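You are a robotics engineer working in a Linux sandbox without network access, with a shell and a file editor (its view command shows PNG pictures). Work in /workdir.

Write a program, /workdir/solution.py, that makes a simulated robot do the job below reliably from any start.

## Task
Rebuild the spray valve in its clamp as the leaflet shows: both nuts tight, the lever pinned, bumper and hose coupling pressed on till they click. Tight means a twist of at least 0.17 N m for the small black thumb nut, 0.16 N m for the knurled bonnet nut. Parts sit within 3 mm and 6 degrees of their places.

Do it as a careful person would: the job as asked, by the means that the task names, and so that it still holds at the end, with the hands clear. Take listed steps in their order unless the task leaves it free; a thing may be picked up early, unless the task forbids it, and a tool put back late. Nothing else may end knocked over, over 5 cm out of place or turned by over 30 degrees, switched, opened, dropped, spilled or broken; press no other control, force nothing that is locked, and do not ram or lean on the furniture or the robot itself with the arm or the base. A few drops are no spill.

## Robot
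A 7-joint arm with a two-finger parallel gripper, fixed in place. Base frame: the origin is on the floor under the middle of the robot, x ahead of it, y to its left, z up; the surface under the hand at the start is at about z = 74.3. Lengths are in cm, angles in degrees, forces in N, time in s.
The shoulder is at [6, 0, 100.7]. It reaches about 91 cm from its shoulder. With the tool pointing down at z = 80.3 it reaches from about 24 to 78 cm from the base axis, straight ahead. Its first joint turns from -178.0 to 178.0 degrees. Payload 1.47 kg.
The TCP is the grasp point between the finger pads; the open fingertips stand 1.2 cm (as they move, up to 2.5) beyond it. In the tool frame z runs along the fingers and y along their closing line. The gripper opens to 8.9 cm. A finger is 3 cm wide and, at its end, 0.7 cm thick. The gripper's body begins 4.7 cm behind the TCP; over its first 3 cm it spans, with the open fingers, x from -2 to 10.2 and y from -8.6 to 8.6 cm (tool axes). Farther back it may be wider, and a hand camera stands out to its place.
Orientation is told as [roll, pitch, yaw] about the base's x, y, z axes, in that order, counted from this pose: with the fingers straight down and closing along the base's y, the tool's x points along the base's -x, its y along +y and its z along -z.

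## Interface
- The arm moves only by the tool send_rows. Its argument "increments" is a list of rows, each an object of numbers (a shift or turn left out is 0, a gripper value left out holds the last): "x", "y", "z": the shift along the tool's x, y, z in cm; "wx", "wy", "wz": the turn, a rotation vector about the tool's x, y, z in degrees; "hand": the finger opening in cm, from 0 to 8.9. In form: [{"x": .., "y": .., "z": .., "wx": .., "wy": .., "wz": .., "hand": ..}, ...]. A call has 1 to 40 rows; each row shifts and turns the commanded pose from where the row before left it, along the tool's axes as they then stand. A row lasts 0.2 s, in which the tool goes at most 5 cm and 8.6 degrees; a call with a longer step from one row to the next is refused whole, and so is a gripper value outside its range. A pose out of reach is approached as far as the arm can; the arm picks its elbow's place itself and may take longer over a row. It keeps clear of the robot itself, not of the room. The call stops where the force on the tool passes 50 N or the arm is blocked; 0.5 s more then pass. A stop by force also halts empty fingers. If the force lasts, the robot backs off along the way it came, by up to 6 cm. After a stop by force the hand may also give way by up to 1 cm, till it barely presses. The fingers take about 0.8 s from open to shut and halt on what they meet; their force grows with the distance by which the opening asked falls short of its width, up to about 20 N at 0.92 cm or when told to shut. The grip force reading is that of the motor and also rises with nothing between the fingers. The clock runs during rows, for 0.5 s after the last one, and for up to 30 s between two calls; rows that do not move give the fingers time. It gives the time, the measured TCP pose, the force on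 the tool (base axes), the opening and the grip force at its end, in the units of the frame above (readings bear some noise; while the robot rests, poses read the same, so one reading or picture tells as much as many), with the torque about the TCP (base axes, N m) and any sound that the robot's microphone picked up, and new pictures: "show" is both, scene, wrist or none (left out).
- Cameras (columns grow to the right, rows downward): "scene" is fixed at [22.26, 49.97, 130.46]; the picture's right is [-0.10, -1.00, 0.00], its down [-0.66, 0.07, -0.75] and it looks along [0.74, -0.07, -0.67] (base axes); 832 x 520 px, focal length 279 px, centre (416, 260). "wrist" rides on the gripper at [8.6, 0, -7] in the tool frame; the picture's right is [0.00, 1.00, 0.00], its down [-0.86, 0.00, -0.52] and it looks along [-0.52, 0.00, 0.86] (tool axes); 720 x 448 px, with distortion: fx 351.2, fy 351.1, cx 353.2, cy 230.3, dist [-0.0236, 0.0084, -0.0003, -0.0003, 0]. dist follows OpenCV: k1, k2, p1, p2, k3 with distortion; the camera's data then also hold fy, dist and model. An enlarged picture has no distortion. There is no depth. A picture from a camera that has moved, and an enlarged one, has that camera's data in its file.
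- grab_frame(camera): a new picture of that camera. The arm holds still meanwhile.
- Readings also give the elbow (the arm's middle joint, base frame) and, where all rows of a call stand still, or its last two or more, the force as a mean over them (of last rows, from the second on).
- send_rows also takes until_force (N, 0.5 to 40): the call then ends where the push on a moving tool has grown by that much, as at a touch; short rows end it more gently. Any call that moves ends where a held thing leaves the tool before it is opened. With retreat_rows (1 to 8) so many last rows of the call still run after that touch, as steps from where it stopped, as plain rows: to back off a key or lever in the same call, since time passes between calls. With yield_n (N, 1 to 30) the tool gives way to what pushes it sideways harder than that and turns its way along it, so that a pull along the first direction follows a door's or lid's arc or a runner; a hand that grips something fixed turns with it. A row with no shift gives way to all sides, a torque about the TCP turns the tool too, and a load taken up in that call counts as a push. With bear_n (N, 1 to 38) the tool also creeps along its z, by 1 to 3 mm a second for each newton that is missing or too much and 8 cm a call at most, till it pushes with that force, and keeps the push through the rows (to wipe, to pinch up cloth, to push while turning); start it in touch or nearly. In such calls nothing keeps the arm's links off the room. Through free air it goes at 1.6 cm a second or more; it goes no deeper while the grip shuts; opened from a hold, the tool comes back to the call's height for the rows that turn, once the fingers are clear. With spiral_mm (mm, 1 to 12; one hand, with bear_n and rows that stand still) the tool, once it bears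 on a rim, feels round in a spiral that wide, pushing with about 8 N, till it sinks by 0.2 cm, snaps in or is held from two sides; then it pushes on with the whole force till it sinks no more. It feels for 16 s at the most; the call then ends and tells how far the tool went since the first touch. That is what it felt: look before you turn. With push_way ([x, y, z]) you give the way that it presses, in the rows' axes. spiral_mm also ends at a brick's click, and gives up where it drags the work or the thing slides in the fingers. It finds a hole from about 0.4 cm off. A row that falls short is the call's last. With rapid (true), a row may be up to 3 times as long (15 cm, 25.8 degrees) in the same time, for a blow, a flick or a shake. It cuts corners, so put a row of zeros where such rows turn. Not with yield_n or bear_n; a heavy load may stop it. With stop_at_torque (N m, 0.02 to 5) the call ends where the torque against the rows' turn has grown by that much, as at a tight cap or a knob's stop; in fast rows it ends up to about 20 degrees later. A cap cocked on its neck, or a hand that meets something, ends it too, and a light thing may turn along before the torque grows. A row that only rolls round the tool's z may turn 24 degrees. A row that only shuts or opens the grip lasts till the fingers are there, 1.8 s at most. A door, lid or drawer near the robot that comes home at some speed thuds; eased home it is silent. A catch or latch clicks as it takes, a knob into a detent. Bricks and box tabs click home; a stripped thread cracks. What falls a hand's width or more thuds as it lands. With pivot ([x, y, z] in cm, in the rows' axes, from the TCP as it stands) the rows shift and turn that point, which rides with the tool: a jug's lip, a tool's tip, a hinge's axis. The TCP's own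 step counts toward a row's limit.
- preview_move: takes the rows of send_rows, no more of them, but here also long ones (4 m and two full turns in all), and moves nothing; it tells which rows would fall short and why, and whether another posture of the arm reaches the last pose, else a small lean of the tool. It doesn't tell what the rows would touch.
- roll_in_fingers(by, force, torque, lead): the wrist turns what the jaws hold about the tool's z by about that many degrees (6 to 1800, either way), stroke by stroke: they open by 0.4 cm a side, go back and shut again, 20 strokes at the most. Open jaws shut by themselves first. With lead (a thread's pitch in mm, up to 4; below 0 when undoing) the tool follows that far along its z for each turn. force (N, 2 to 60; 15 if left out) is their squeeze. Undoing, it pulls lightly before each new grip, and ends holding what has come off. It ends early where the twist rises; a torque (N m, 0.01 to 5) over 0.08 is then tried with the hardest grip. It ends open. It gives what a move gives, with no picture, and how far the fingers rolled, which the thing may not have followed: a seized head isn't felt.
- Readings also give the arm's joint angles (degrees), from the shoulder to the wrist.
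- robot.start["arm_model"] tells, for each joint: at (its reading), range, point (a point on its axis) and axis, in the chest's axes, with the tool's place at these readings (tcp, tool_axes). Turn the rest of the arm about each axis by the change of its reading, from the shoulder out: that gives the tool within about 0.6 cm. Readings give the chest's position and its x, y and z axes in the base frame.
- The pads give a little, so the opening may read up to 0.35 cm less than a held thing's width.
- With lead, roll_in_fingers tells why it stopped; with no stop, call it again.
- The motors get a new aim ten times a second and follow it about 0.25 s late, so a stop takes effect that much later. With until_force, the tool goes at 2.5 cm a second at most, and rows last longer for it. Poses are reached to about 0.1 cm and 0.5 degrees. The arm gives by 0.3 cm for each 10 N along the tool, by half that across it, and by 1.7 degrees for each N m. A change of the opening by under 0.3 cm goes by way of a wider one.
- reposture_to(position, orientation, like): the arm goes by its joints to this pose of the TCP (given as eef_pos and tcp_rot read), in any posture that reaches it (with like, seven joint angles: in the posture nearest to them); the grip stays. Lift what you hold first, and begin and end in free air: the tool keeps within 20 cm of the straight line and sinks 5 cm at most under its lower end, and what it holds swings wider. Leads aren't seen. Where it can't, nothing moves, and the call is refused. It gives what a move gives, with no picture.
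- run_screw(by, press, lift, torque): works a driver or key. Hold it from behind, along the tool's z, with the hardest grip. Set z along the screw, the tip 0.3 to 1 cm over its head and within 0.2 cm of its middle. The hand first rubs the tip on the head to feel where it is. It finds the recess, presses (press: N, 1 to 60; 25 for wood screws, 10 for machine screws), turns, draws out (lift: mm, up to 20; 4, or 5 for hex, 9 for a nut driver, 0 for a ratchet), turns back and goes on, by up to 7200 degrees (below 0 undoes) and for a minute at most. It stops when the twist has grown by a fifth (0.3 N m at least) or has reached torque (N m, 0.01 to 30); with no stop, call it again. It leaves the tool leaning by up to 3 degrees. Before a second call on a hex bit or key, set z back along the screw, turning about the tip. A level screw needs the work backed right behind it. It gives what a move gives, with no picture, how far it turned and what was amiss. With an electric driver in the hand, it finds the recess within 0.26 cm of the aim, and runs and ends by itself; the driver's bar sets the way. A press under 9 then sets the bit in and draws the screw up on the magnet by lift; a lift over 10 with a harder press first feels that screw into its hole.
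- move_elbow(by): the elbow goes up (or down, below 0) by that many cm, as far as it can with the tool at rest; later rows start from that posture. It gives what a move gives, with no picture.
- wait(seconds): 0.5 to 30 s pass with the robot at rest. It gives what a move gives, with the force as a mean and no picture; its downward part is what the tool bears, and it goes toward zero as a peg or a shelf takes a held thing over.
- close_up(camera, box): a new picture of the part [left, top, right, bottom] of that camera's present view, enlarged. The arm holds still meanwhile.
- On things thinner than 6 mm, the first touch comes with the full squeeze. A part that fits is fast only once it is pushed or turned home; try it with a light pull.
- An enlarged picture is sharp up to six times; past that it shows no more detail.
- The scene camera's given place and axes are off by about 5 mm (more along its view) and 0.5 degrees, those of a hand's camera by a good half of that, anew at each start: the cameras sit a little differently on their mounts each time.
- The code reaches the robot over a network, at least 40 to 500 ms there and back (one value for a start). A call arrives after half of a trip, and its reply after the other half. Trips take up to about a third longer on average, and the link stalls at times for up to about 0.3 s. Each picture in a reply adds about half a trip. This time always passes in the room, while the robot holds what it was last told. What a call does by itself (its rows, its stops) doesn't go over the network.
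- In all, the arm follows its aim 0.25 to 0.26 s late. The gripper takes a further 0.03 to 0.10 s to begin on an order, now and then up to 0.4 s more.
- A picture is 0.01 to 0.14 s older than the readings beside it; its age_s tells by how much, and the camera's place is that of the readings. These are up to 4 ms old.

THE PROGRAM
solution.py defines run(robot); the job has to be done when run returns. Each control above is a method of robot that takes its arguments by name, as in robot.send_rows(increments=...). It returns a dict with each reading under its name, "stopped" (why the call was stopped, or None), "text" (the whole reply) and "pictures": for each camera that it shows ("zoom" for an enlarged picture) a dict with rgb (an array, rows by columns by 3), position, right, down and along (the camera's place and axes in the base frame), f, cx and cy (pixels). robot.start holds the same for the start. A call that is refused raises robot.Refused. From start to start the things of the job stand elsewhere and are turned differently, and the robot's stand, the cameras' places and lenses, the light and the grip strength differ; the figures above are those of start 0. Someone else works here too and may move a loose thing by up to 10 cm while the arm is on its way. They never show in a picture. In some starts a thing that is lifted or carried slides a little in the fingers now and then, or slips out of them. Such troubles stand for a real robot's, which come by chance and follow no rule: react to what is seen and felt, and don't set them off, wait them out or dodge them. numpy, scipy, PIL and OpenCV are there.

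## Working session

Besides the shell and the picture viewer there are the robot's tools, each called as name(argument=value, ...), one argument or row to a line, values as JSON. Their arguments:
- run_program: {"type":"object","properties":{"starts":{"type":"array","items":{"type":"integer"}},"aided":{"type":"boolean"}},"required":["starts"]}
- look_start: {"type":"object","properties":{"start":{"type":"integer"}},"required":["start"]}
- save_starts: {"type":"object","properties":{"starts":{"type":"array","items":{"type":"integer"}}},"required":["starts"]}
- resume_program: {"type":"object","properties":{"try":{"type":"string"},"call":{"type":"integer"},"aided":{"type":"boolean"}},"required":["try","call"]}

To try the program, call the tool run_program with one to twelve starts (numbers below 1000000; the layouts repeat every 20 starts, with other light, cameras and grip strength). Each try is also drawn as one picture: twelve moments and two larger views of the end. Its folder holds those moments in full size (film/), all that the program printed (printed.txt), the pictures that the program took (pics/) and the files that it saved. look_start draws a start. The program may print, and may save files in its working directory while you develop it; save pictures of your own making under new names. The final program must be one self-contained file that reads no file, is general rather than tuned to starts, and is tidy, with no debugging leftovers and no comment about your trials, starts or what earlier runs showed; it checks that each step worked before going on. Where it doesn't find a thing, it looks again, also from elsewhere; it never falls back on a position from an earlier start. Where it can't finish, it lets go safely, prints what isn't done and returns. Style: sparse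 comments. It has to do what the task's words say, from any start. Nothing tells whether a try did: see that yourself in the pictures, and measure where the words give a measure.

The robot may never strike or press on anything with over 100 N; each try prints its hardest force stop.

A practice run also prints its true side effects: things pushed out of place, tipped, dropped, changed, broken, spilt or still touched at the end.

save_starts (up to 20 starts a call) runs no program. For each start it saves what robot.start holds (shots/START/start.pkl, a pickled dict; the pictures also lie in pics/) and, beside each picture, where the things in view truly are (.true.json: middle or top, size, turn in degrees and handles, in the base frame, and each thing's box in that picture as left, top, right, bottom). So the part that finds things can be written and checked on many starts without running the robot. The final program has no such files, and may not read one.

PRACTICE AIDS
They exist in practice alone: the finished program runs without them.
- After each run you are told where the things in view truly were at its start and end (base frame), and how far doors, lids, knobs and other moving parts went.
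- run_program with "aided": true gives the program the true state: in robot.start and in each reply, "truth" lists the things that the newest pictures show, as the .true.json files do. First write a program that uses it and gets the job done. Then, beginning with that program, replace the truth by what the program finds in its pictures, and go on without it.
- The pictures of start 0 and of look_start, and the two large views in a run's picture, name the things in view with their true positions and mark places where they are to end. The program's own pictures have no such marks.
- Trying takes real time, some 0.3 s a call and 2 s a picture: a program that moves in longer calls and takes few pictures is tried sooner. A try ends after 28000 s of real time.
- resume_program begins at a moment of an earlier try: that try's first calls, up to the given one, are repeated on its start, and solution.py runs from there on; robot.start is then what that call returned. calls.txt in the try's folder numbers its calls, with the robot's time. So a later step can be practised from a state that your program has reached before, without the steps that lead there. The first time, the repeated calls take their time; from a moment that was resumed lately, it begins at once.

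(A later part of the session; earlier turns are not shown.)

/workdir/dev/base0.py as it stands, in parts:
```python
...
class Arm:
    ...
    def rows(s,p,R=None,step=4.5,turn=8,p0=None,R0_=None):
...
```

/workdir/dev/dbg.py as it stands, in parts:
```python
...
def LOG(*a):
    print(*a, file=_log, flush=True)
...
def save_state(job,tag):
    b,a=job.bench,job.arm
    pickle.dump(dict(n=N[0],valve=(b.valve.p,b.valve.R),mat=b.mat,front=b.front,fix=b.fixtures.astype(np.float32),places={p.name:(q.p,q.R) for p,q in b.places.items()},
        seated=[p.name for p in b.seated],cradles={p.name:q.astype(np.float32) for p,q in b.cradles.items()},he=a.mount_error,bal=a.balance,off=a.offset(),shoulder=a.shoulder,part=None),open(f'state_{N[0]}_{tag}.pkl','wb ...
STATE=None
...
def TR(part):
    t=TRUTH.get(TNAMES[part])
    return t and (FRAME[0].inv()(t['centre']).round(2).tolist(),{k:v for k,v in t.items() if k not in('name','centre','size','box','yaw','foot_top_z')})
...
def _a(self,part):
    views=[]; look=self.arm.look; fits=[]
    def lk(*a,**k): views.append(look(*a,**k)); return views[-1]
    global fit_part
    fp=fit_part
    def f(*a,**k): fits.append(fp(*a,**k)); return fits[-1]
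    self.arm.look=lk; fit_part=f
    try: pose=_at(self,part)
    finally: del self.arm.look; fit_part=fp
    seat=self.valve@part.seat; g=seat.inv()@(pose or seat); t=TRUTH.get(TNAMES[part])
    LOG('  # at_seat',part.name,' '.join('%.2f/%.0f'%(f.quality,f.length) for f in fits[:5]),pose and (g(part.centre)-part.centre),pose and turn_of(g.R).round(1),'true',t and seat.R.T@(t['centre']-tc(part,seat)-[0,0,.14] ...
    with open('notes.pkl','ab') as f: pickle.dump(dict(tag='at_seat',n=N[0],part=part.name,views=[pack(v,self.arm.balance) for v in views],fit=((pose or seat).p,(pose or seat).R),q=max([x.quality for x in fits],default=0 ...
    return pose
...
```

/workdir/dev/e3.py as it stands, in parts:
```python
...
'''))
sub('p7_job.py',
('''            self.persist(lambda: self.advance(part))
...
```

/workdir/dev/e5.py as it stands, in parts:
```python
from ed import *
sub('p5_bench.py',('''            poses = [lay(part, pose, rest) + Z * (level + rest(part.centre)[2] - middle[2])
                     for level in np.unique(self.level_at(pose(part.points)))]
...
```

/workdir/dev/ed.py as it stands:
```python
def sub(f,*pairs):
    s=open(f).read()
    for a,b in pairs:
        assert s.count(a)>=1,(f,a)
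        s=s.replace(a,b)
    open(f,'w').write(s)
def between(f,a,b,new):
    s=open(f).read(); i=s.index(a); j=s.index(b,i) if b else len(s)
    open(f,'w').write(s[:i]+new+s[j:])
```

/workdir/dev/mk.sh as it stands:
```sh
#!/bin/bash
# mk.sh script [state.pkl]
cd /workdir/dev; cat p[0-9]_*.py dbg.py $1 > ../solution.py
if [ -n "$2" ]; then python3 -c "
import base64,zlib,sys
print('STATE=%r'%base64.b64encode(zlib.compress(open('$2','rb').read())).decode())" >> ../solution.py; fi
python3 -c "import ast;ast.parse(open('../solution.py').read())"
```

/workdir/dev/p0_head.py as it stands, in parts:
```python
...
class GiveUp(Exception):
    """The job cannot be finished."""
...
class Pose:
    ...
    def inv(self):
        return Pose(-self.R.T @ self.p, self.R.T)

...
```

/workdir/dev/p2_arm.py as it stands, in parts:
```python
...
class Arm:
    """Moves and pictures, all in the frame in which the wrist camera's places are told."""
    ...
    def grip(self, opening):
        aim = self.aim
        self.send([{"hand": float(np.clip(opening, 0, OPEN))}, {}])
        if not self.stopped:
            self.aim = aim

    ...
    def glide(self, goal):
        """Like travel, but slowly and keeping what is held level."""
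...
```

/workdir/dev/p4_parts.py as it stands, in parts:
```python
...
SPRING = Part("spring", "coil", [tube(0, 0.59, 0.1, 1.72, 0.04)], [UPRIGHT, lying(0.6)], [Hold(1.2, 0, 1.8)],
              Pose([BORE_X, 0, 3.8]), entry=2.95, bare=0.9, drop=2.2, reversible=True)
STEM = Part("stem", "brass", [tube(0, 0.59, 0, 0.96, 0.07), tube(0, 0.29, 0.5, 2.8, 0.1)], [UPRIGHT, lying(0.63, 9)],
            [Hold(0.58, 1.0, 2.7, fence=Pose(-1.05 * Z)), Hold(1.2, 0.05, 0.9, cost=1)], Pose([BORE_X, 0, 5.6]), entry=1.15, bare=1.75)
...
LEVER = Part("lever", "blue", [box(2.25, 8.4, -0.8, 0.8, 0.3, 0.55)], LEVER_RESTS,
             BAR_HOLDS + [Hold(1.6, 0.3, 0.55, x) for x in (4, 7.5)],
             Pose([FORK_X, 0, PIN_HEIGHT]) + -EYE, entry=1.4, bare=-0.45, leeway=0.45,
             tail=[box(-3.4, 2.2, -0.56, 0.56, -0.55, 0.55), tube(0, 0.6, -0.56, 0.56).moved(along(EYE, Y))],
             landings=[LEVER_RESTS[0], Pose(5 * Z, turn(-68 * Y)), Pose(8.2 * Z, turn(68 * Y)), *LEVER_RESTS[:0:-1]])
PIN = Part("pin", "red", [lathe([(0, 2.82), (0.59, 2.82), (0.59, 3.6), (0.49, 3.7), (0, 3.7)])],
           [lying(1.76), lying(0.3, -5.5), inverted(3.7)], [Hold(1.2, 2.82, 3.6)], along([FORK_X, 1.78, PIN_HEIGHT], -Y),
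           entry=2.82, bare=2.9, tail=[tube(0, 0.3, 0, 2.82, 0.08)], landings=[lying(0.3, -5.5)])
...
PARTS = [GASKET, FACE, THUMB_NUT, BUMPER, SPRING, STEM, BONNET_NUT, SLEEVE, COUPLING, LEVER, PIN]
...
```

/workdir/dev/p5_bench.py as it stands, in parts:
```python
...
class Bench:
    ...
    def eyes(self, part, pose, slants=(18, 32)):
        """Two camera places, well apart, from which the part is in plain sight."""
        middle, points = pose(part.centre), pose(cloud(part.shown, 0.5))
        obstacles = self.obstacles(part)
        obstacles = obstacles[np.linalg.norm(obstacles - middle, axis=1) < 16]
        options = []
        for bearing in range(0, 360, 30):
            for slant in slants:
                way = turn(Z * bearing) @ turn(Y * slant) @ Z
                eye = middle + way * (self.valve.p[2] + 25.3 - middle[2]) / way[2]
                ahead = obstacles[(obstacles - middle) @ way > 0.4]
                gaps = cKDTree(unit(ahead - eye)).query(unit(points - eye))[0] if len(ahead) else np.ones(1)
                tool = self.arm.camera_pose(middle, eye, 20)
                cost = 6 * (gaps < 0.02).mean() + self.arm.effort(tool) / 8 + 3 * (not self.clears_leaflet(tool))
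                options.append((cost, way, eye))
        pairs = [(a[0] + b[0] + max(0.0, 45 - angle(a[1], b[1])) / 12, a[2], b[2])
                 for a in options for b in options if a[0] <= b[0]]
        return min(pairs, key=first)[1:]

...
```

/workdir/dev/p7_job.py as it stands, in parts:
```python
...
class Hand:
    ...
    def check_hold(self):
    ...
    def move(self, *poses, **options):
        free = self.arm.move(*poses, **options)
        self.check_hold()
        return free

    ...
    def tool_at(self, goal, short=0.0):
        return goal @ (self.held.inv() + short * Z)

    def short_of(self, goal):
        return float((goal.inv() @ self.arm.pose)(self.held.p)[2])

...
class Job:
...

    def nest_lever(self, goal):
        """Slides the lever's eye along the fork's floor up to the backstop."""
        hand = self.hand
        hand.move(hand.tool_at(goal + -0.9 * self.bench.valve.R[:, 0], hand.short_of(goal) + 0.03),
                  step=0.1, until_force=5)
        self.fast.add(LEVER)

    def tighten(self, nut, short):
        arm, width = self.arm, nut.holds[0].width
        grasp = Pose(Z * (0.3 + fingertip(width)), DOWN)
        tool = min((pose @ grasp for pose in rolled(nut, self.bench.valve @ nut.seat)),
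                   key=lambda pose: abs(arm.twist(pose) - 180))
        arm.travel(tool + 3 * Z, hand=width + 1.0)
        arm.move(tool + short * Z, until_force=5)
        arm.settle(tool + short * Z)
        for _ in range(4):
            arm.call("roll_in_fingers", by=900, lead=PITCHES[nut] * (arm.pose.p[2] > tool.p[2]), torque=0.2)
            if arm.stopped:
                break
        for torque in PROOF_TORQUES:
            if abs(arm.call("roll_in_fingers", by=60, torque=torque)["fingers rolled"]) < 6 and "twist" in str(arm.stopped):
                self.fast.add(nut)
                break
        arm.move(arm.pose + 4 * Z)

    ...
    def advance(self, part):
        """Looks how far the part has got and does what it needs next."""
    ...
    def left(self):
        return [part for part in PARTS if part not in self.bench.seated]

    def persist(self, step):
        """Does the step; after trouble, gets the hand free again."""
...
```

run_program(
  starts=[4,10,13,15,16,17,18,19],
  aided=true,
)

```text
start 4: the program ran to its end; ended at 907 s after 367 calls; force stops 0; side effects: none; picture: runs/031_start4/film.png
truly, at the start (base frame, cm): face gasket middle [45.2, 42.7, 74.5], turned -53.0 degrees; spray face middle [58.4, 19.1, 74.7], turned -39.0 degrees; valve spring middle [58.6, 45.3, 75.2], turned 82.0 degrees; valve stem middle [64.4, 22.2, 75.7], turned 6.0 degrees; grip sleeve middle [71.0, 11.6, 75.6], turned 45.0 degrees; squeeze lever middle [74.1, 18.7, 74.9], turned 103.0 degrees; pivot pin middle [61.6, 14.1, 76.1], turned -45.0 degrees; small black thumb nut middle [46.4, 34.2, 74.9], turned -13.0 degrees; rubber bumper middle [53.1, 30.3, 75.5], turned 17.0 degrees; knurled bonnet nut middle [44.4,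 16.6, 74.7], turned 148.0 degrees; hose coupling middle [66.4, 5.7, 75.5], turned -135.0 degrees
truly, at the end (base frame, cm): spray face middle [56.2, 38.5, 82.2], turned 179.0 degrees; valve stem middle [63.2, 31.4, 81.3], turned -105.0 degrees; grip sleeve middle [67.2, 27.4, 78.8], turned 45.0 degrees; squeeze lever middle [64.0, 30.5, 83.2], turned -46.0 degrees; pivot pin middle [59.9, 34.6, 83.3], turned -45.0 degrees; small black thumb nut middle [56.1, 38.5, 83.3], turned -14.0 degrees; rubber bumper middle [56.1, 38.5, 81.6], turned -95.0 degrees; knurled bonnet nut middle [63.2, 31.4, 81.0], turned -124.0 degrees; hose coupling middle [70.8, 23.9, 78.8], turned 43.0 degrees; spray valve leaflet middle [85.2, 49.3, 87.3], turned -47.0 degrees
The valve is rebuilt.

start 10: the program ran to its end; ended at 891 s after 424 calls; force stops 0; side effects: none; picture: runs/031_start10/film.png
truly, at the start (base frame, cm): face gasket middle [42.2, -13.4, 74.5], turned -95.0 degrees; spray face middle [50.8, -29.6, 74.7], turned -85.0 degrees; valve spring middle [34.9, -48.3, 74.9], turned 36.0 degrees; valve stem middle [54.3, -40.7, 75.7], turned -67.0 degrees; grip sleeve middle [48.4, -47.0, 75.6], turned 0.0 degrees; squeeze lever middle [48.3, -16.5, 74.9], turned 88.0 degrees; pivot pin middle [43.6, -38.5, 76.1], turned -90.0 degrees; small black thumb nut middle [37.1, -6.2, 74.9], turned -167.0 degrees; rubber bumper middle [65.1, -8.7, 75.5], turned 102.0 degrees; knurled bonnet nut middle [68.0, -17.8, 75.0], turned 109.0 degrees; hose coupling middle [41.0, -47.9, 75.5], turned 180.0 degrees
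truly, at the end (base frame, cm): face gasket middle [56.9, -17.5, 81.5], turned -105.0 degrees; spray face middle [56.8, -17.5, 82.2], turned -137.0 degrees; grip sleeve middle [56.9, -33.1, 78.8], turned 0.0 degrees; squeeze lever middle [56.9, -28.7, 83.2], turned -90.0 degrees; pivot pin middle [56.8, -22.9, 83.3], turned -90.0 degrees; small black thumb nut middle [56.9, -17.5, 83.3], turned 112.0 degrees; rubber bumper middle [56.9, -17.5, 81.6], turned -46.0 degrees; knurled bonnet nut middle [56.9, -27.5, 81.0], turned 43.0 degrees; hose coupling middle [56.9, -38.1, 78.8], turned 166.0 degrees; spray valve leaflet middle [84.1, -25.0, 87.3], turned -90.0 degrees
Trouble: the gasket is no longer where it was.
Trouble: the gasket slipped out.
Trouble: the sleeve slipped out.
The valve is rebuilt.

start 13: the program ran to its end; ended at 1023 s after 491 calls; force stops 0; side effects: none; picture: runs/031_start13/film.png
truly, at the start (base frame, cm): face gasket middle [54.9, -12.2, 74.5], turned -75.0 degrees; spray face middle [54.3, -41.9, 74.7], turned -180.0 degrees; valve spring middle [65.4, -53.5, 75.2], turned 174.0 degrees; valve stem middle [69.2, -36.9, 75.7], turned 109.0 degrees; grip sleeve middle [53.4, -52.0, 75.6], turned 0.0 degrees; squeeze lever middle [54.6, -23.8, 74.9], turned 79.0 degrees; pivot pin middle [48.6, -43.5, 76.1], turned -90.0 degrees; small black thumb nut middle [73.4, -20.6, 74.9], turned 71.0 degrees; rubber bumper middle [40.3, -22.9, 75.4], turned -58.0 degrees; knurled bonnet nut middle [38.5, -32.5, 74.7], turned 8.0 degrees; hose coupling middle [46.0, -52.9, 75.5], turned 180.0 degrees
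truly, at the end (base frame, cm): spray face middle [61.9, -22.5, 82.2], turned 74.0 degrees; valve stem middle [61.9, -32.5, 81.3], turned 179.0 degrees; grip sleeve middle [61.9, -38.1, 78.8], turned 0.0 degrees; squeeze lever middle [61.7, -33.7, 83.2], turned -92.0 degrees; pivot pin middle [61.8, -27.9, 83.3], turned -90.0 degrees; small black thumb nut middle [61.9, -22.5, 83.3], turned 11.0 degrees; rubber bumper middle [61.9, -22.5, 81.6], turned -120.0 degrees; knurled bonnet nut middle [61.9, -32.5, 81.0], turned -74.0 degrees; hose coupling middle [61.9, -43.2, 78.8], turned -8.0 degrees; spray valve leaflet middle [87.9, -32.6, 87.3], turned -94.0 degrees
The valve is rebuilt.

start 15: the program ran to its end; ended at 1005 s after 431 calls; force stops 0; side effects: none; picture: runs/031_start15/film.png
truly, at the start (base frame, cm): face gasket middle [37.1, 40.3, 75.2], turned -43.0 degrees; spray face middle [65.5, 36.4, 74.7], turned 38.0 degrees; valve spring middle [44.8, 48.7, 75.2], turned 149.0 degrees; valve stem middle [42.5, 43.6, 75.7], turned -139.0 degrees; grip sleeve middle [67.4, 15.1, 75.6], turned 45.0 degrees; squeeze lever middle [66.5, 1.5, 74.6], turned -109.0 degrees; pivot pin middle [58.1, 17.7, 76.1], turned -45.0 degrees; small black thumb nut middle [51.2, 26.3, 74.9], turned 135.0 degrees; rubber bumper middle [47.0, 35.9, 75.5], turned -118.0 degrees; knurled bonnet nut middle [43.7, 18.8, 74.7], turned 90.0 degrees; hose coupling middle [62.9, 9.2, 75.5], turned -135.0 degrees
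truly, at the end (base frame, cm): spray face middle [52.6, 42.0, 82.2], turned 4.0 degrees; valve stem middle [59.7, 34.9, 81.3], turned -83.0 degrees; grip sleeve middle [63.6, 31.0, 78.7], turned 45.0 degrees; squeeze lever middle [60.4, 34.0, 83.2], turned -46.0 degrees; pivot pin middle [56.4, 38.1, 83.3], turned 135.0 degrees; small black thumb nut middle [52.6, 42.0, 83.3], turned 23.0 degrees; rubber bumper middle [52.6, 42.0, 81.6], turned -143.0 degrees; knurled bonnet nut middle [59.7, 34.9, 81.0], turned -160.0 degrees; hose coupling middle [67.2, 27.4, 78.8], turned -20.0 degrees; spray valve leaflet middle [78.6, 56.0, 87.3], turned -52.0 degrees
Trouble: the gasket is no longer where it was.
Trouble: the pin slipped out.
The valve is rebuilt.

start 16: the program ran to its end; ended at 986 s after 393 calls; force stops 0; side effects: none; picture: runs/031_start16/film.png
truly, at the start (base frame, cm): face gasket middle [50.7, -2.4, 74.5], turned -106.0 degrees; spray face middle [63.7, -27.3, 74.7], turned 127.0 degrees; valve spring middle [54.9, -32.9, 75.2], turned -28.0 degrees; valve stem middle [65.9, -0.6, 75.7], turned -162.0 degrees; grip sleeve middle [48.4, -42.0, 75.6], turned 0.0 degrees; squeeze lever middle [59.4, -40.1, 74.9], turned 157.0 degrees; pivot pin middle [43.6, -33.5, 76.1], turned -90.0 degrees; small black thumb nut middle [33.2, -6.1, 74.6], turned 72.0 degrees; rubber bumper middle [66.8, -17.8, 75.5], turned 179.0 degrees; knurled bonnet nut middle [48.6, -20.6, 75.0], turned -159.0 degrees; hose coupling middle [41.0, -42.9, 75.5], turned 180.0 degrees
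truly, at the end (base frame, cm): spray face middle [56.9, -12.5, 82.2], turned 96.0 degrees; grip sleeve middle [56.9, -28.1, 78.7], turned 1.0 degrees; squeeze lever middle [56.9, -23.7, 83.2], turned -90.0 degrees; pivot pin middle [56.8, -17.9, 83.3], turned -90.0 degrees; small black thumb nut middle [56.9, -12.5, 83.3], turned -9.0 degrees; rubber bumper middle [56.9, -12.5, 81.6], turned -59.0 degrees; knurled bonnet nut middle [56.9, -22.5, 81.0], turned -44.0 degrees; hose coupling middle [56.9, -33.2, 78.8], turned -172.0 degrees; spray valve leaflet middle [84.9, -24.5, 87.3], turned -92.0 degrees
Trouble: the bumper slipped out.
Trouble: the bonnet nut slipped out.
The valve is rebuilt.

start 17: the program ran to its end; ended at 1211 s after 544 calls; force stops 0; side effects: none; picture: runs/031_start17/film.png
truly, at the start (base frame, cm): face gasket middle [35.6, 39.2, 75.3], turned -45.0 degrees; spray face middle [30.0, 33.4, 74.4], turned -7.0 degrees; grip sleeve middle [67.4, 15.1, 75.6], turned 45.0 degrees; squeeze lever middle [53.7, 24.7, 74.9], turned -109.0 degrees; pivot pin middle [58.1, 17.7, 76.1], turned -45.0 degrees; small black thumb nut middle [47.9, 43.6, 74.9], turned -53.0 degrees; rubber bumper middle [44.5, 37.2, 75.5], turned -124.0 degrees; knurled bonnet nut middle [60.1, 13.6, 75.0], turned -76.0 degrees; hose coupling middle [62.9, 9.2, 75.5], turned -135.0 degrees
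truly, at the end (base frame, cm): face gasket middle [52.6, 42.0, 81.5], turned -16.0 degrees; spray face middle [52.7, 42.0, 82.2], turned -72.0 degrees; valve stem middle [59.7, 34.9, 81.3], turned -86.0 degrees; grip sleeve middle [63.6, 31.0, 78.7], turned 45.0 degrees; squeeze lever middle [60.5, 34.1, 83.2], turned -45.0 degrees; pivot pin middle [56.3, 38.1, 83.3], turned -45.0 degrees; small black thumb nut middle [52.6, 42.0, 83.3], turned 97.0 degrees; rubber bumper middle [52.6, 42.0, 81.6], turned -127.0 degrees; knurled bonnet nut middle [59.7, 34.9, 81.0], turned -29.0 degrees; hose coupling middle [67.2, 27.4, 78.8], turned 46.0 degrees; spray valve leaflet middle [77.1, 57.1, 87.3], turned -45.0 degrees
Trouble: the bonnet nut is no longer where it was.
Trouble: the coupling slipped out.
The valve is rebuilt.

start 18: the program ran to its end; ended at 928 s after 412 calls; force stops 0; side effects: none; picture: runs/031_start18/film.png
truly, at the start (base frame, cm): face gasket middle [55.3, 6.8, 74.5], turned -104.0 degrees; spray face middle [40.9, -2.2, 74.7], turned -26.0 degrees; valve spring middle [68.7, -3.2, 75.2], turned 81.0 degrees; valve stem middle [65.2, 3.4, 75.7], turned -176.0 degrees; grip sleeve middle [53.4, -27.0, 75.6], turned 0.0 degrees; squeeze lever middle [66.4, -27.3, 74.9], turned 139.0 degrees; pivot pin middle [48.6, -18.5, 76.1], turned -90.0 degrees; small black thumb nut middle [54.0, -4.9, 74.9], turned -137.0 degrees; rubber bumper middle [39.2, 14.9, 75.4], turned 69.0 degrees; knurled bonnet nut middle [39.5, -15.5, 74.7], turned -174.0 degrees; hose coupling middle [46.0, -27.9, 75.5], turned 180.0 degrees
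truly, at the end (base frame, cm): face gasket middle [61.9, 2.5, 81.5], turned 100.0 degrees; spray face middle [61.9, 2.5, 82.2], turned -76.0 degrees; grip sleeve middle [61.9, -13.1, 78.7], turned 1.0 degrees; squeeze lever middle [61.9, -8.7, 83.2], turned -90.0 degrees; pivot pin middle [61.8, -2.9, 83.3], turned -90.0 degrees; small black thumb nut middle [61.9, 2.5, 83.3], turned 170.0 degrees; rubber bumper middle [61.9, 2.5, 81.6], turned -50.0 degrees; knurled bonnet nut middle [61.9, -7.5, 81.0], turned -58.0 degrees; hose coupling middle [61.9, -18.1, 78.8], turned 69.0 degrees; spray valve leaflet middle [86.7, -7.1, 87.3], turned -92.0 degrees
The valve is rebuilt.

start 19: the program ran to its end; ended at 1153 s after 465 calls; force stops 0; side effects: none; picture: runs/031_start19/film.png
truly, at the start (base frame, cm): face gasket middle [41.2, -12.8, 75.3], turned -87.0 degrees; spray face middle [63.4, -28.6, 74.7], turned 27.0 degrees; valve spring middle [36.1, -47.1, 74.9], turned -76.0 degrees; valve stem middle [55.1, -40.2, 75.7], turned -120.0 degrees; grip sleeve middle [48.4, -52.0, 75.6], turned 0.0 degrees; squeeze lever middle [35.8, -33.6, 74.7], turned -120.0 degrees; pivot pin middle [43.6, -43.5, 76.1], turned -90.0 degrees; small black thumb nut middle [44.8, -36.6, 74.9], turned 109.0 degrees; rubber bumper middle [36.1, -22.0, 75.5], turned 164.0 degrees; knurled bonnet nut middle [50.6, -27.9, 75.0], turned 162.0 degrees; hose coupling middle [41.0, -52.9, 75.5], turned 180.0 degrees
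truly, at the end (base frame, cm): face gasket middle [56.9, -22.5, 81.5], turned -50.0 degrees; spray face middle [56.9, -22.4, 82.2], turned -118.0 degrees; grip sleeve middle [56.9, -38.1, 78.8], turned 0.0 degrees; squeeze lever middle [56.9, -33.7, 83.2], turned -90.0 degrees; pivot pin middle [56.8, -27.9, 83.3], turned -90.0 degrees; small black thumb nut middle [56.9, -22.5, 83.3], turned 45.0 degrees; rubber bumper middle [56.9, -22.5, 81.6], turned 104.0 degrees; knurled bonnet nut middle [56.9, -32.5, 81.0], turned -165.0 degrees; hose coupling middle [56.9, -43.1, 78.8], turned -1.0 degrees; spray valve leaflet middle [82.1, -33.1, 87.3], turned -89.0 degrees
Trouble: the coupling is no longer where it was.
Trouble: the fingers met something near the lever.
Trouble: the pin slipped out.
The valve is rebuilt.
```

```bash
cd /workdir/runs; for s in 13 17 19; do echo == $s; grep -E "# (plan|TROUBLE)" 031_start$s/log.txt | sed -e 's/  */ /g' -e 's/ grasp.*way/ way/' | cut -c1-130; done
```

```text
== 13
 # plan gasket cost 2.0 at [-10.28 -7.06 -0. ] ax [-0. 0. 1.] tilts 0 0 way [0. 0. 0.]
 # plan spray face cost 0.9 at [19.38 -7.73 0. ] ax [0. 0. 1.] tilts 0 0 way [0. 0. 0.]
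 # plan thumb nut cost 1.5 at [-1.8 11.41 -0. ] ax [0. 0. 1.] tilts 5 5 way [0. 0. 0.]
 # plan bumper cost 2.1 at [ 0.31 -21.61 -0.17] ax [ 0. -0.06 1. ] tilts 7 10 way [0. 0. 0.]
 # plan spring cost 6.0 at [30.97 3.48 0. ] ax [-0. -0. 1.] tilts 30 30 way [0. 0. 0.]
 # plan stem cost 3.5 at [14.57 7.38 0. ] ax [ 0. -0. 1.] tilts 15 15 way [0. 0. 0.]
 # plan bonnet nut cost 1.7 at [ 9.93 -23.42 -0.3 ] ax [-0. -0. 1.] tilts 5 5 way [0. 0. 0.]
 # plan sleeve cost 1.5 at [26.15 -8.7 1.34] ax [1. 0. 0.] tilts 5 11 way [0. 0. 0.]
 # plan coupling cost 1.6 at [ 28.9 -16.07 1.18] ax [1. 0.01 0. ] tilts 0 10 way [0. 0. 0.]
 # plan lever cost 6.8 at [ 3.43 -7.77 0.57] ax [-0. 0. 1.] tilts 10 10 way [0. 0. 0.]
 # plan pin cost 1.4 at [ 21.04 -11.67 1.76] ax [ 0.01 -1. 0. ] tilts 0 0 way [ 0.04 -3.3 0. ]
== 17
 # plan gasket cost 2.4 at [-10.01 -13.98 0.84] ax [-0.01 -0. 1. ] tilts 1 0 way [0. 0. 0.]
 # plan spray face cost 2.3 at [ -9.94 -22.1 -0.3 ] ax [0. 0. 1.] tilts 5 5 way [0. 0. 0.]
 # plan thumb nut cost 1.5 at [-4.45 -2.26 0. ] ax [-0. -0. 1.] tilts 5 5 way [0. 0. 0.]
 # plan bumper cost 1.1 at [-2.36 -9.09 0. ] ax [-0. 0. 1.] tilts 0 0 way [0. 0. 0.]
 # plan spring cost 5.1 at [-10.1 -1.16 0. ] ax [-0. -0. 1.] tilts 5 5 way [0. 0. 0.]
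 # plan stem cost 3.7 at [10.75 10.66 0. ] ax [-0. 0. 1.] tilts 15 15 way [0. 0. 0.]
 # plan bonnet nut cost 0.9 at [ 25.36 -14.81 0. ] ax [0. 0. 1.] tilts 0 0 way [0. 0. 0.]
 # TROUBLE the bonnet nut is no longer where it was
 # plan bonnet nut cost 1.7 at [ 20.64 -21.36 -0.3 ] ax [ 0. -0. 1.] tilts 5 5 way [0. 0. 0.]
 # plan sleeve cost 0.5 at [32.9 -8.59 1.34] ax [-1. -0. -0.] tilts 0 0 way [0. 0. 0.]
 # plan coupling cost 1.1 at [ 28.89 -16. 1.18] ax [ 1. -0. 0.] tilts 0 0 way [0. 0. 0.]
 # TROUBLE the coupling slipped out
 # plan coupling cost 18.1 at [19.96 0.54 0.13] ax [0.01 0. 1. ] tilts 36 55 way [0. 0. 0.]
 # plan coupling cost 1.3 at [ 2.26 -10.77 1.18] ax [ 0.8 -0.59 0. ] tilts 0 0 way [0. 0. 0.]
 # plan lever cost 2.4 at [12.04 -9.69 0.57] ax [ 0. -0. 1.] tilts 0 0 way [0. 0. 0.]
 # plan pin cost 1.5 at [ 21.12 -11.49 1.76] ax [-0.04 -1. -0. ] tilts 0 0 way [-0.15 -3.3 -0. ]
== 19
 # plan gasket cost 4.9 at [ -9.69 -15.56 0.82] ax [-0.01 -0.36 0.93] tilts 20 35 way [0. 0. 0.]
 # plan spray face cost 2.6 at [6.13 6.45 0.08] ax [-0. -0. 1.] tilts 10 10 way [0. 0. 0.]
 # plan thumb nut cost 0.9 at [ 14.03 -12.12 0. ] ax [0. 0. 1.] tilts 0 0 way [0. 0. 0.]
 # plan bumper cost 2.5 at [ -0.55 -20.74 -0.02] ax [ 0. -0.09 1. ] tilts 6 10 way [0. 0. 0.]
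 # plan spring cost 1.8 at [ 24.54 -20.85 -0.3 ] ax [-0. 0. 1.] tilts 0 0 way [0. 0. 0.]
 # plan stem cost 3.3 at [17.67 -1.84 0. ] ax [ 0. -0. 1.] tilts 5 5 way [0. 0. 0.]
 # plan bonnet nut cost 2.8 at [ 5.4 -6.25 0. ] ax [-0. 0. 1.] tilts 0 0 way [0. 0. 0.]
 # plan sleeve cost 0.8 at [26.12 -8.61 1.34] ax [ 1. -0. -0.] tilts 0 0 way [0. 0. 0.]
 # plan coupling cost 1.1 at [ 28.91 -16.04 1.18] ax [1. 0.01 0. ] tilts 0 0 way [0. 0. 0.]
 # TROUBLE the coupling is no longer where it was
 # plan coupling cost 2.0 at [ 36.81 -16.81 0.88] ax [0.98 0.19 0. ] tilts 5 5 way [0. 0. 0.]
 # plan lever cost 7.5 at [ 9.89 -19.46 1.54] ax [-0.48 -0.86 0.17] tilts 52 49 way [0. 0. 0.]
 # TROUBLE the fingers met something near the lever
 # plan lever cost 3.7 at [ 9.39 -20.09 0.71] ax [-0.04 -0.28 0.96] tilts 30 20 way [0. 0. 0.]
 # plan pin cost 1.4 at [ 21. -11.54 1.76] ax [-0. -1. 0.] tilts 0 0 way [-0.01 -3.3 0. ]
 # TROUBLE the pin slipped out
 # plan pin cost 1.7 at [ 21.03 -14.49 0.3 ] ax [ 0.07 -0.99 0.1 ] tilts 1 5 way [0. 0. 0.]
```

```bash
cd /workdir/runs; grep -h "# at_seat" 031_*/log.txt | sed -e 's/  */ /g' -e 's/# at_seat //' | awk '{k=$1; a[k]=a[k] "\n" $0} END{print a["lever"]; print a["pin"]; print a["coupling"]}' | cut -c1-150; grep -h -A14 "slipped" 031_*/log.txt | grep "# inspect" | sed 's/  */ /g' | cut -c1-150
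```

```text
 lever 0.45/24 0.39/24 0.60/24 0.04/25 [-0.11 -0.05 0.03] [-0.2 0.6 0. ] true [-0.19 0.05 -0.15] 1
 lever 0.79/18 0.51/18 0.26/18 0.29/23 [ 0.21 -0.1 -0.13] [-4.4 0.6 -0.3] true [ 0.27 0. -0.11] 1
 lever 0.73/18 0.71/18 0.78/18 0.74/18 [ 0.02 -0.13 -0.07] [ 1. 0.9 -0.6] true [ 0.02 -0.23 -0.12] 1
 lever 0.73/24 0.32/24 0.77/24 0.22/25 [-0.03 -0.02 -0.07] [ 5.4 0.6 -0.1] true [ 0.04 0.06 -0.13] 1
 lever 0.31/19 0.38/19 0.56/19 0.28/22 [-0.02 0.02 -0.07] [-3.2 0.5 0.1] true [-0.04 -0.15 -0.15] 1
 lever 0.59/24 0.74/24 0.67/24 0.23/25 [-0.07 0.04 -0.02] [4.6 0.1 0.3] true [-0.01 0.08 -0.18] 1
 lever 0.35/24 0.74/24 0.84/24 0.18/24 [-0.02 0. -0.06] [6.1 0.7 0.3] true [ 0.08 0.01 -0.15] 1
 lever 0.72/18 0.76/18 0.77/18 0.78/18 [ 0.01 -0.04 -0.06] [ 1.6 0.7 -0.1] true [ 0.05 -0.21 -0.13] 1

 pin 0.50/13 0.47/13 0.11/13 0.13/13 0.00/13 [-0.03 0.03 0.12] [ 0.7 -0.2 0. ] true [-0.09 -0.05 -0.02] 90
 pin 0.63/13 0.53/13 0.17/13 0.08/13 0.00/13 [-0.01 -0.05 0.05] [-1. 0. 0.] true [ 0.07 -0.01 -0.09] 89
 pin 0.07/13 0.07/13 0.05/13 0.08/13 0.04/13 None None true [15.67 -8.52 16.62] 96
 pin 0.87/13 0.89/13 0.17/13 0.09/13 0.07/13 [ 0.01 -0.01 0.05] [ 1.2 0.2 -0. ] true [ 0.09 -0.02 0.1 ] 90
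 pin 0.67/13 0.54/13 0.17/13 0.12/13 0.00/13 [ 0.01 -0.09 0.04] [-0.7 0.6 -0. ] true [ 0.04 -0.03 -0.03] 90
 pin 0.76/13 0.78/13 0.17/13 0.05/13 0.02/13 [-0.03 0.01 0.06] [0.8 0.4 0. ] true [-0.04 -0.05 0.21] 90
 pin 0.66/13 0.42/13 0.15/13 0.12/13 0.00/13 [-0.05 -0.04 0.04] [ 0.8 0.6 -0. ] true [-0.01 -0.08 -0.05] 90
 pin 0.63/13 0.63/13 0.15/13 0.00/13 0.00/13 [ 0. -0. 0.03] [0.9 1.3 0. ] true [ 0.08 -0.05 0.01] 90
 pin 0.85/13 0.87/13 0.18/13 0.07/13 0.09/13 [-0. 0.02 0.06] [ 0.7 -0. -0. ] true [ 0.05 -0.03 0.13] 90

 coupling 0.70/22 0.69/22 0.29/20 0.23/22 [ 0.05 -0. -0.01] [-0.5 -0.2 -0. ] true [ 0.1 0.05 -0.2 ] 92
 coupling 0.61/22 0.60/22 0.26/20 0.32/20 [-0.01 -0.06 0.04] [ 0.1 -1.1 0. ] true [0.06 0.08 0.06] 89
 coupling 0.49/23 0.49/24 0.27/20 0.27/21 [-0.05 0.05 0.02] [-1.2 5.1 0. ] true [ 0.07 -0.08 -0.02] 89
 coupling 0.76/24 0.77/24 0.31/20 0.39/20 [-0.03 -0.01 -0.01] [-0.2 -1.8 -0. ] true [0.08 0.06 0.03] 89
 coupling 0.17/25 0.14/21 0.07/20 0.10/22 None None true [ 3.1 0.41 -0.78] 0
 coupling 0.66/23 0.68/23 0.35/20 0.34/20 [ 0.08 -0.02 -0.08] [-0. -0.9 0. ] true [ 0.1 -0.16 -0.08] 91
 coupling 0.68/24 0.70/24 0.33/20 0.36/20 [ 0.08 0.04 -0.05] [-0.5 -0.6 -0. ] true [ 0.13 0.08 -0.12] 91
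 coupling 0.69/24 0.65/24 0.29/20 0.28/20 [ 0.07 -0.03 -0.1 ] [-0.3 -2.2 -0. ] true [ 0.1 -0.02 -0.03] 90
 coupling 0.60/24 0.62/23 0.32/20 0.30/20 [ 0.05 -0.02 -0.05] [-0.1 1.1 0. ] true [ 0.08 -0.07 0.01] 90
 # inspect sleeve guess [24.7 -0.3 1.3] s0.74 [28.09 -5.75 1.34] tilt 90 true [28.01 -5.75 1.37] 90
 # inspect pin guess [ 20.3 -17.6 0.6] s0.44 [ 21.05 -16.61 0.48] tilt 85 true [ 21.07 -16.69 0.5 ] 96
 # inspect bumper guess [4.1 7.6 1.2] s0.74 [5.28 9.1 1.24] tilt 0 true [5.34 9.16 1.19] 0
 # inspect bonnet nut guess [ 8. -8.3 0.7] s0.59 [ 8.33 -8.03 0.7 ] tilt 0 true [ 8.34 -7.94 0.69] 0
 # inspect coupling guess [22.3 -0.1 1.2] s0.42 [19.95 0.58 1.56] tilt 0 true [19.93 0.41 1.47] 0
 # inspect pin guess [ 21.1 -17.9 0.6] s0.42 [ 21.15 -16.29 0.48] tilt 85 true [ 21.24 -16.22 0.47] 96
 # inspect pin guess [ 21.3 -17.7 0.6] s0.67 [ 21.16 -16.33 0.48] tilt 85 true [ 21.24 -16.22 0.47] 96
```

```bash
cd /workdir/runs; for s in 10 13; do n=$(grep -n "# short lever" 031_start$s/log.txt | head -1 | cut -d: -f1); grep "plan lever" 031_start$s/log.txt | cut -c1-140; sed -n "$((n-6)),$((n+5))p" 031_start$s/log.txt | grep -v close_up | sed -E -e 's/ \[(-?[0-9]+, ){6}-?[0-9]+\]//' -e 's/  */ /g'| cut -c1-150; done; grep -c "short pin" 031_*/log.txt; grep "short pin" 031_start13/log.txt | cut -c1-70 | head -30
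```

```text
  # plan lever cost 6.5 at [ 0.99 -8.7   0.79] ax [-0.01 -0.04  1.  ] tilts 15 15 grasp [-1.6   0.    2.27] way [0. 0. 0.]
 # measure lever q0.04 L7.6 [-0.01 -0. -0. ] [0. 0. 0.] true-fit [-0.06 0.1 -0.15] {'tilt': 1}
 # measure lever q0.45 L7.8 [ 0.09 0.02 -0.25] [ 0. -3.4 0. ] true-fit [-0.19 0.08 0.3 ] {'tilt': 1}
388 829.0 send {4} [ 7.81 -0.01 13.01] -0.1 [ -0. -15.] F [ 0.8 -0.2 -0.9] Mz 0.01 w 1.19 28.7 
389 830.0 send {2} [ 7.82 -0.03 13.09] -0.1 [ -0. -15.1] F [-0.1 0.1 -0.1] Mz -0.03 w 1.19 27.4 
390 832.9 send {12, until_force: 6} [ 7.8 0.05 11.56] -0.1 [ -0. -15.] F [ 0.7 -0.2 0. ] Mz 0.02 w 1.19 27.5 stopped in row 12: the force on the tool 
 # short lever 0.16 side [0.01 0.04] F [ 0.7 -0.2 0. ]
391 835.2 send {11, until_force: 5} [ 7.46 -0.01 11.62] -0.1 [ -0. -15.1] F [ 1.1 0.6 -1.6] Mz -0.06 w 1.19 28.0 stopped in row 9: the force on the to
392 836.4 send {2} [ 7.48 0.1 11.61] -0.1 [ -0. -15.1] F [0.4 0.6 0.8] Mz -0.01 w 2.1 0.1 {'mean force': [0.16, -0.3, 0.0]}
393 837.8 send {4} [ 6.37 0.19 15.47] -0.1 [ 0.1 -15.1] F [-0.3 -0.4 -0.5] Mz 0.02 w 2.1 0.0 
394 839.3 send {3} [ 5.5 0.14 18.79] -0.1 [ -0. -15.1] F [-0.5 -0. 0.5] Mz -0.01 w 2.1 0.0 
395 841.0 repo {position: [62.55, -33.75, 92.58], like: [-30.89, 17.3, 0.0, 105.0, 0.0, 70.0, -90.89], orientation: [0.0, 0.0, -120.0]} [16.24 5.7 18.
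  # plan lever cost 6.8 at [ 3.43 -7.77  0.57] ax [-0.  0.  1.] tilts 10 10 grasp [-1.36  0.    2.21] way [0. 0. 0.]
 # measure lever q0.51 L14.4 [ 0.05 0.01 -0. ] [0. 0. 0.] true-fit [0.19 0.12 0.06] {'tilt': 0}
 # measure lever q0.63 L14.4 [ 0.16 0.01 -0.04] [-0. 1.1 0. ] true-fit [0.08 0.12 0.03] {'tilt': 0}
439 945.3 send {4} [ 8.15 0.02 13.16] -179.9 [ 0.1 -9.9] F [-0.6 -0.4 -1.3] Mz 0.02 w 1.14 27.9 
440 946.3 send {2} [ 8.16 0.02 12.88] -179.9 [ 0.1 -9.9] F [-0.3 0.5 -1. ] Mz -0.01 w 1.14 28.4 
441 949.1 send {11, until_force: 6} [ 8.1 -0.03 11.16] 180.0 [ 0.4 -9.8] F [-0.3 0.6 4.6] Mz 0.04 w 1.14 27.8 
 # short lever -0.06 side [-0.03 -0.01] F [-0.3 0.6 4.6]
442 950.9 send {11, until_force: 5} [ 7.96 -0.06 11.16] 179.8 [ 0.4 -10.1] F [-0.2 -0.6 1.2] Mz -0.02 w 1.14 27.8 stopped in row 6: the force on the t
443 952.1 send {2} [ 7.96 -0.06 11.15] 179.8 [ 0.4 -10.1] F [-1.1 -0.3 -0.9] Mz 0.03 w 2.0 0.1 {'mean force': [0.09, 0.27, -0.03]}
444 953.5 send {4} [ 7.32 -0.05 15.19] 179.8 [ 0.5 -10.1] F [-0.4 -0.6 0.8] Mz 0.01 w 2.0 0.1 
445 954.8 send {3} [ 6.78 -0.15 18.36] 179.8 [ 0.5 -10.1] F [-0.3 0.5 -0.4] Mz 0.02 w 2.0 0.2 
446 956.2 repo {position: [56.24, -35.29, 92.58], like: [-35.1, 31.9, 0.0, 85.4, 0.0, 70.0, 84.9], orientation: [0.0, 0.0, 60.0]} [12.8 -5.65 18.36] 1
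031_start10/log.txt:1
031_start13/log.txt:5
031_start15/log.txt:1
031_start16/log.txt:1
031_start17/log.txt:1
031_start18/log.txt:1
031_start19/log.txt:1
031_start4/log.txt:1
  # short pin 2.17 side [0.07 0.01] F [0.  0.9 0.6]
  # short pin 2.02 side [0.25 0.03] F [-0.5  0.1 -0.2]
  # short pin 1.93 side [-0.05 -0.  ] F [ 2.1 -0.1 -0.9]
  # short pin 1.54 side [-0.14  0.04] F [ 0.3 -0.5 -0.6]
  # short pin 0.02 side [ 0.08 -0.05] F [0.  0.4 1.7]
```

```bash
cd /workdir/dev; cat > e6.py <<'E'
from ed import *
between('p7_job.py','    def nest_lever(','    def tighten(','''    def nest_lever(self, goal):
        """Slides the lever's eye, just clear of the fork's floor, up to the backstop."""
        hand = self.hand
        tool = hand.tool_at(goal, hand.short_of(goal) + 0.07)
        hand.move(tool, rest=2)
        hand.move(tool + -0.9 * self.bench.valve.R[:, 0], step=0.1, until_force=5)
        self.fast.add(LEVER)

''')
sub('p5_bench.py',('''options.append((cost, way, eye))''','''options.append((cost, way - (part is LEVER) * pose.R[:, 0] * (way @ pose.R[:, 0]), eye))'''))
E
python3 e6.py
cat > d10.py <<'E'
DROP=None; SALT=1
_feed=Job.feed; DROPPED=set(); RNG=[None]
def _f(self,goal):
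    arm,hand=self.arm,self.hand; part=hand.part
    if RNG[0] is None: RNG[0]=np.random.default_rng([int(1000*abs(self.bench.valve.p[0])),SALT])
    if part not in DROPPED and (DROP is None or part.name in DROP):
        DROPPED.add(part); rng=RNG[0]; u=rng.random(); late=u<.25; frac=rng.random() if late else 1-rng.random()**1.5*.8; calls=[0]
        def send(rows,**o):
            calls[0]+=1
            if calls[0]==1+late:
                k=max(1,min(len(rows)-1,int(frac*len(rows)))); rows=[dict(r) for r in rows[:k+2]]+[{}]
                rows[k-1]['hand']=hand.plan.width+.5; Arm.send(arm,rows); del arm.send
                arm.grip(0); LOG('  # DROP',part.name,FRAME[0].inv()(arm.pose.p).round(1))
                try: hand.check_hold()
                finally: save_state(self,'drop'+part.name.replace(' ',''))
            else: Arm.send(arm,rows,**o)
        arm.send=send
        def carry(pose):
            try: arm.glide(pose)
            finally: arm.__dict__.pop('send',None); del hand.carry
        hand.carry=carry
    return _feed(self,goal)
Job.feed=_f
def _asm(self):
    steps=dict.fromkeys(PARTS,0); b=self.bench
    if STATE: DROPPED.add(self.left()[0]); b.troubles[self.left()[0]]=1
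    while self.left():
        part=self.left()[0]; steps[part]+=1
        try:
            if steps[part]>8: raise GiveUp('too many steps')
            b.troubles[part]+=not self.persist(lambda:self.advance(part))
        except GiveUp as e:
            print('FAILED',part.name,e,TR(part)); b.seated.append(part); b.places[part]=b.valve@part.seat
            if part in (SPRING,STEM):
                for p in (STEM,LEVER,PIN):
                    if p not in b.seated: b.seated.append(p); b.places.setdefault(p,b.valve@p.seat)
            if part is LEVER: b.seated.append(PIN); b.places.setdefault(PIN,b.valve@PIN.seat)
Job.assemble=_asm
_print=print
def print(*a):
    if 'slipped out' not in str(a[0]): _print(*a)
E
./mk.sh d10.py
```

```text
(no output)
```

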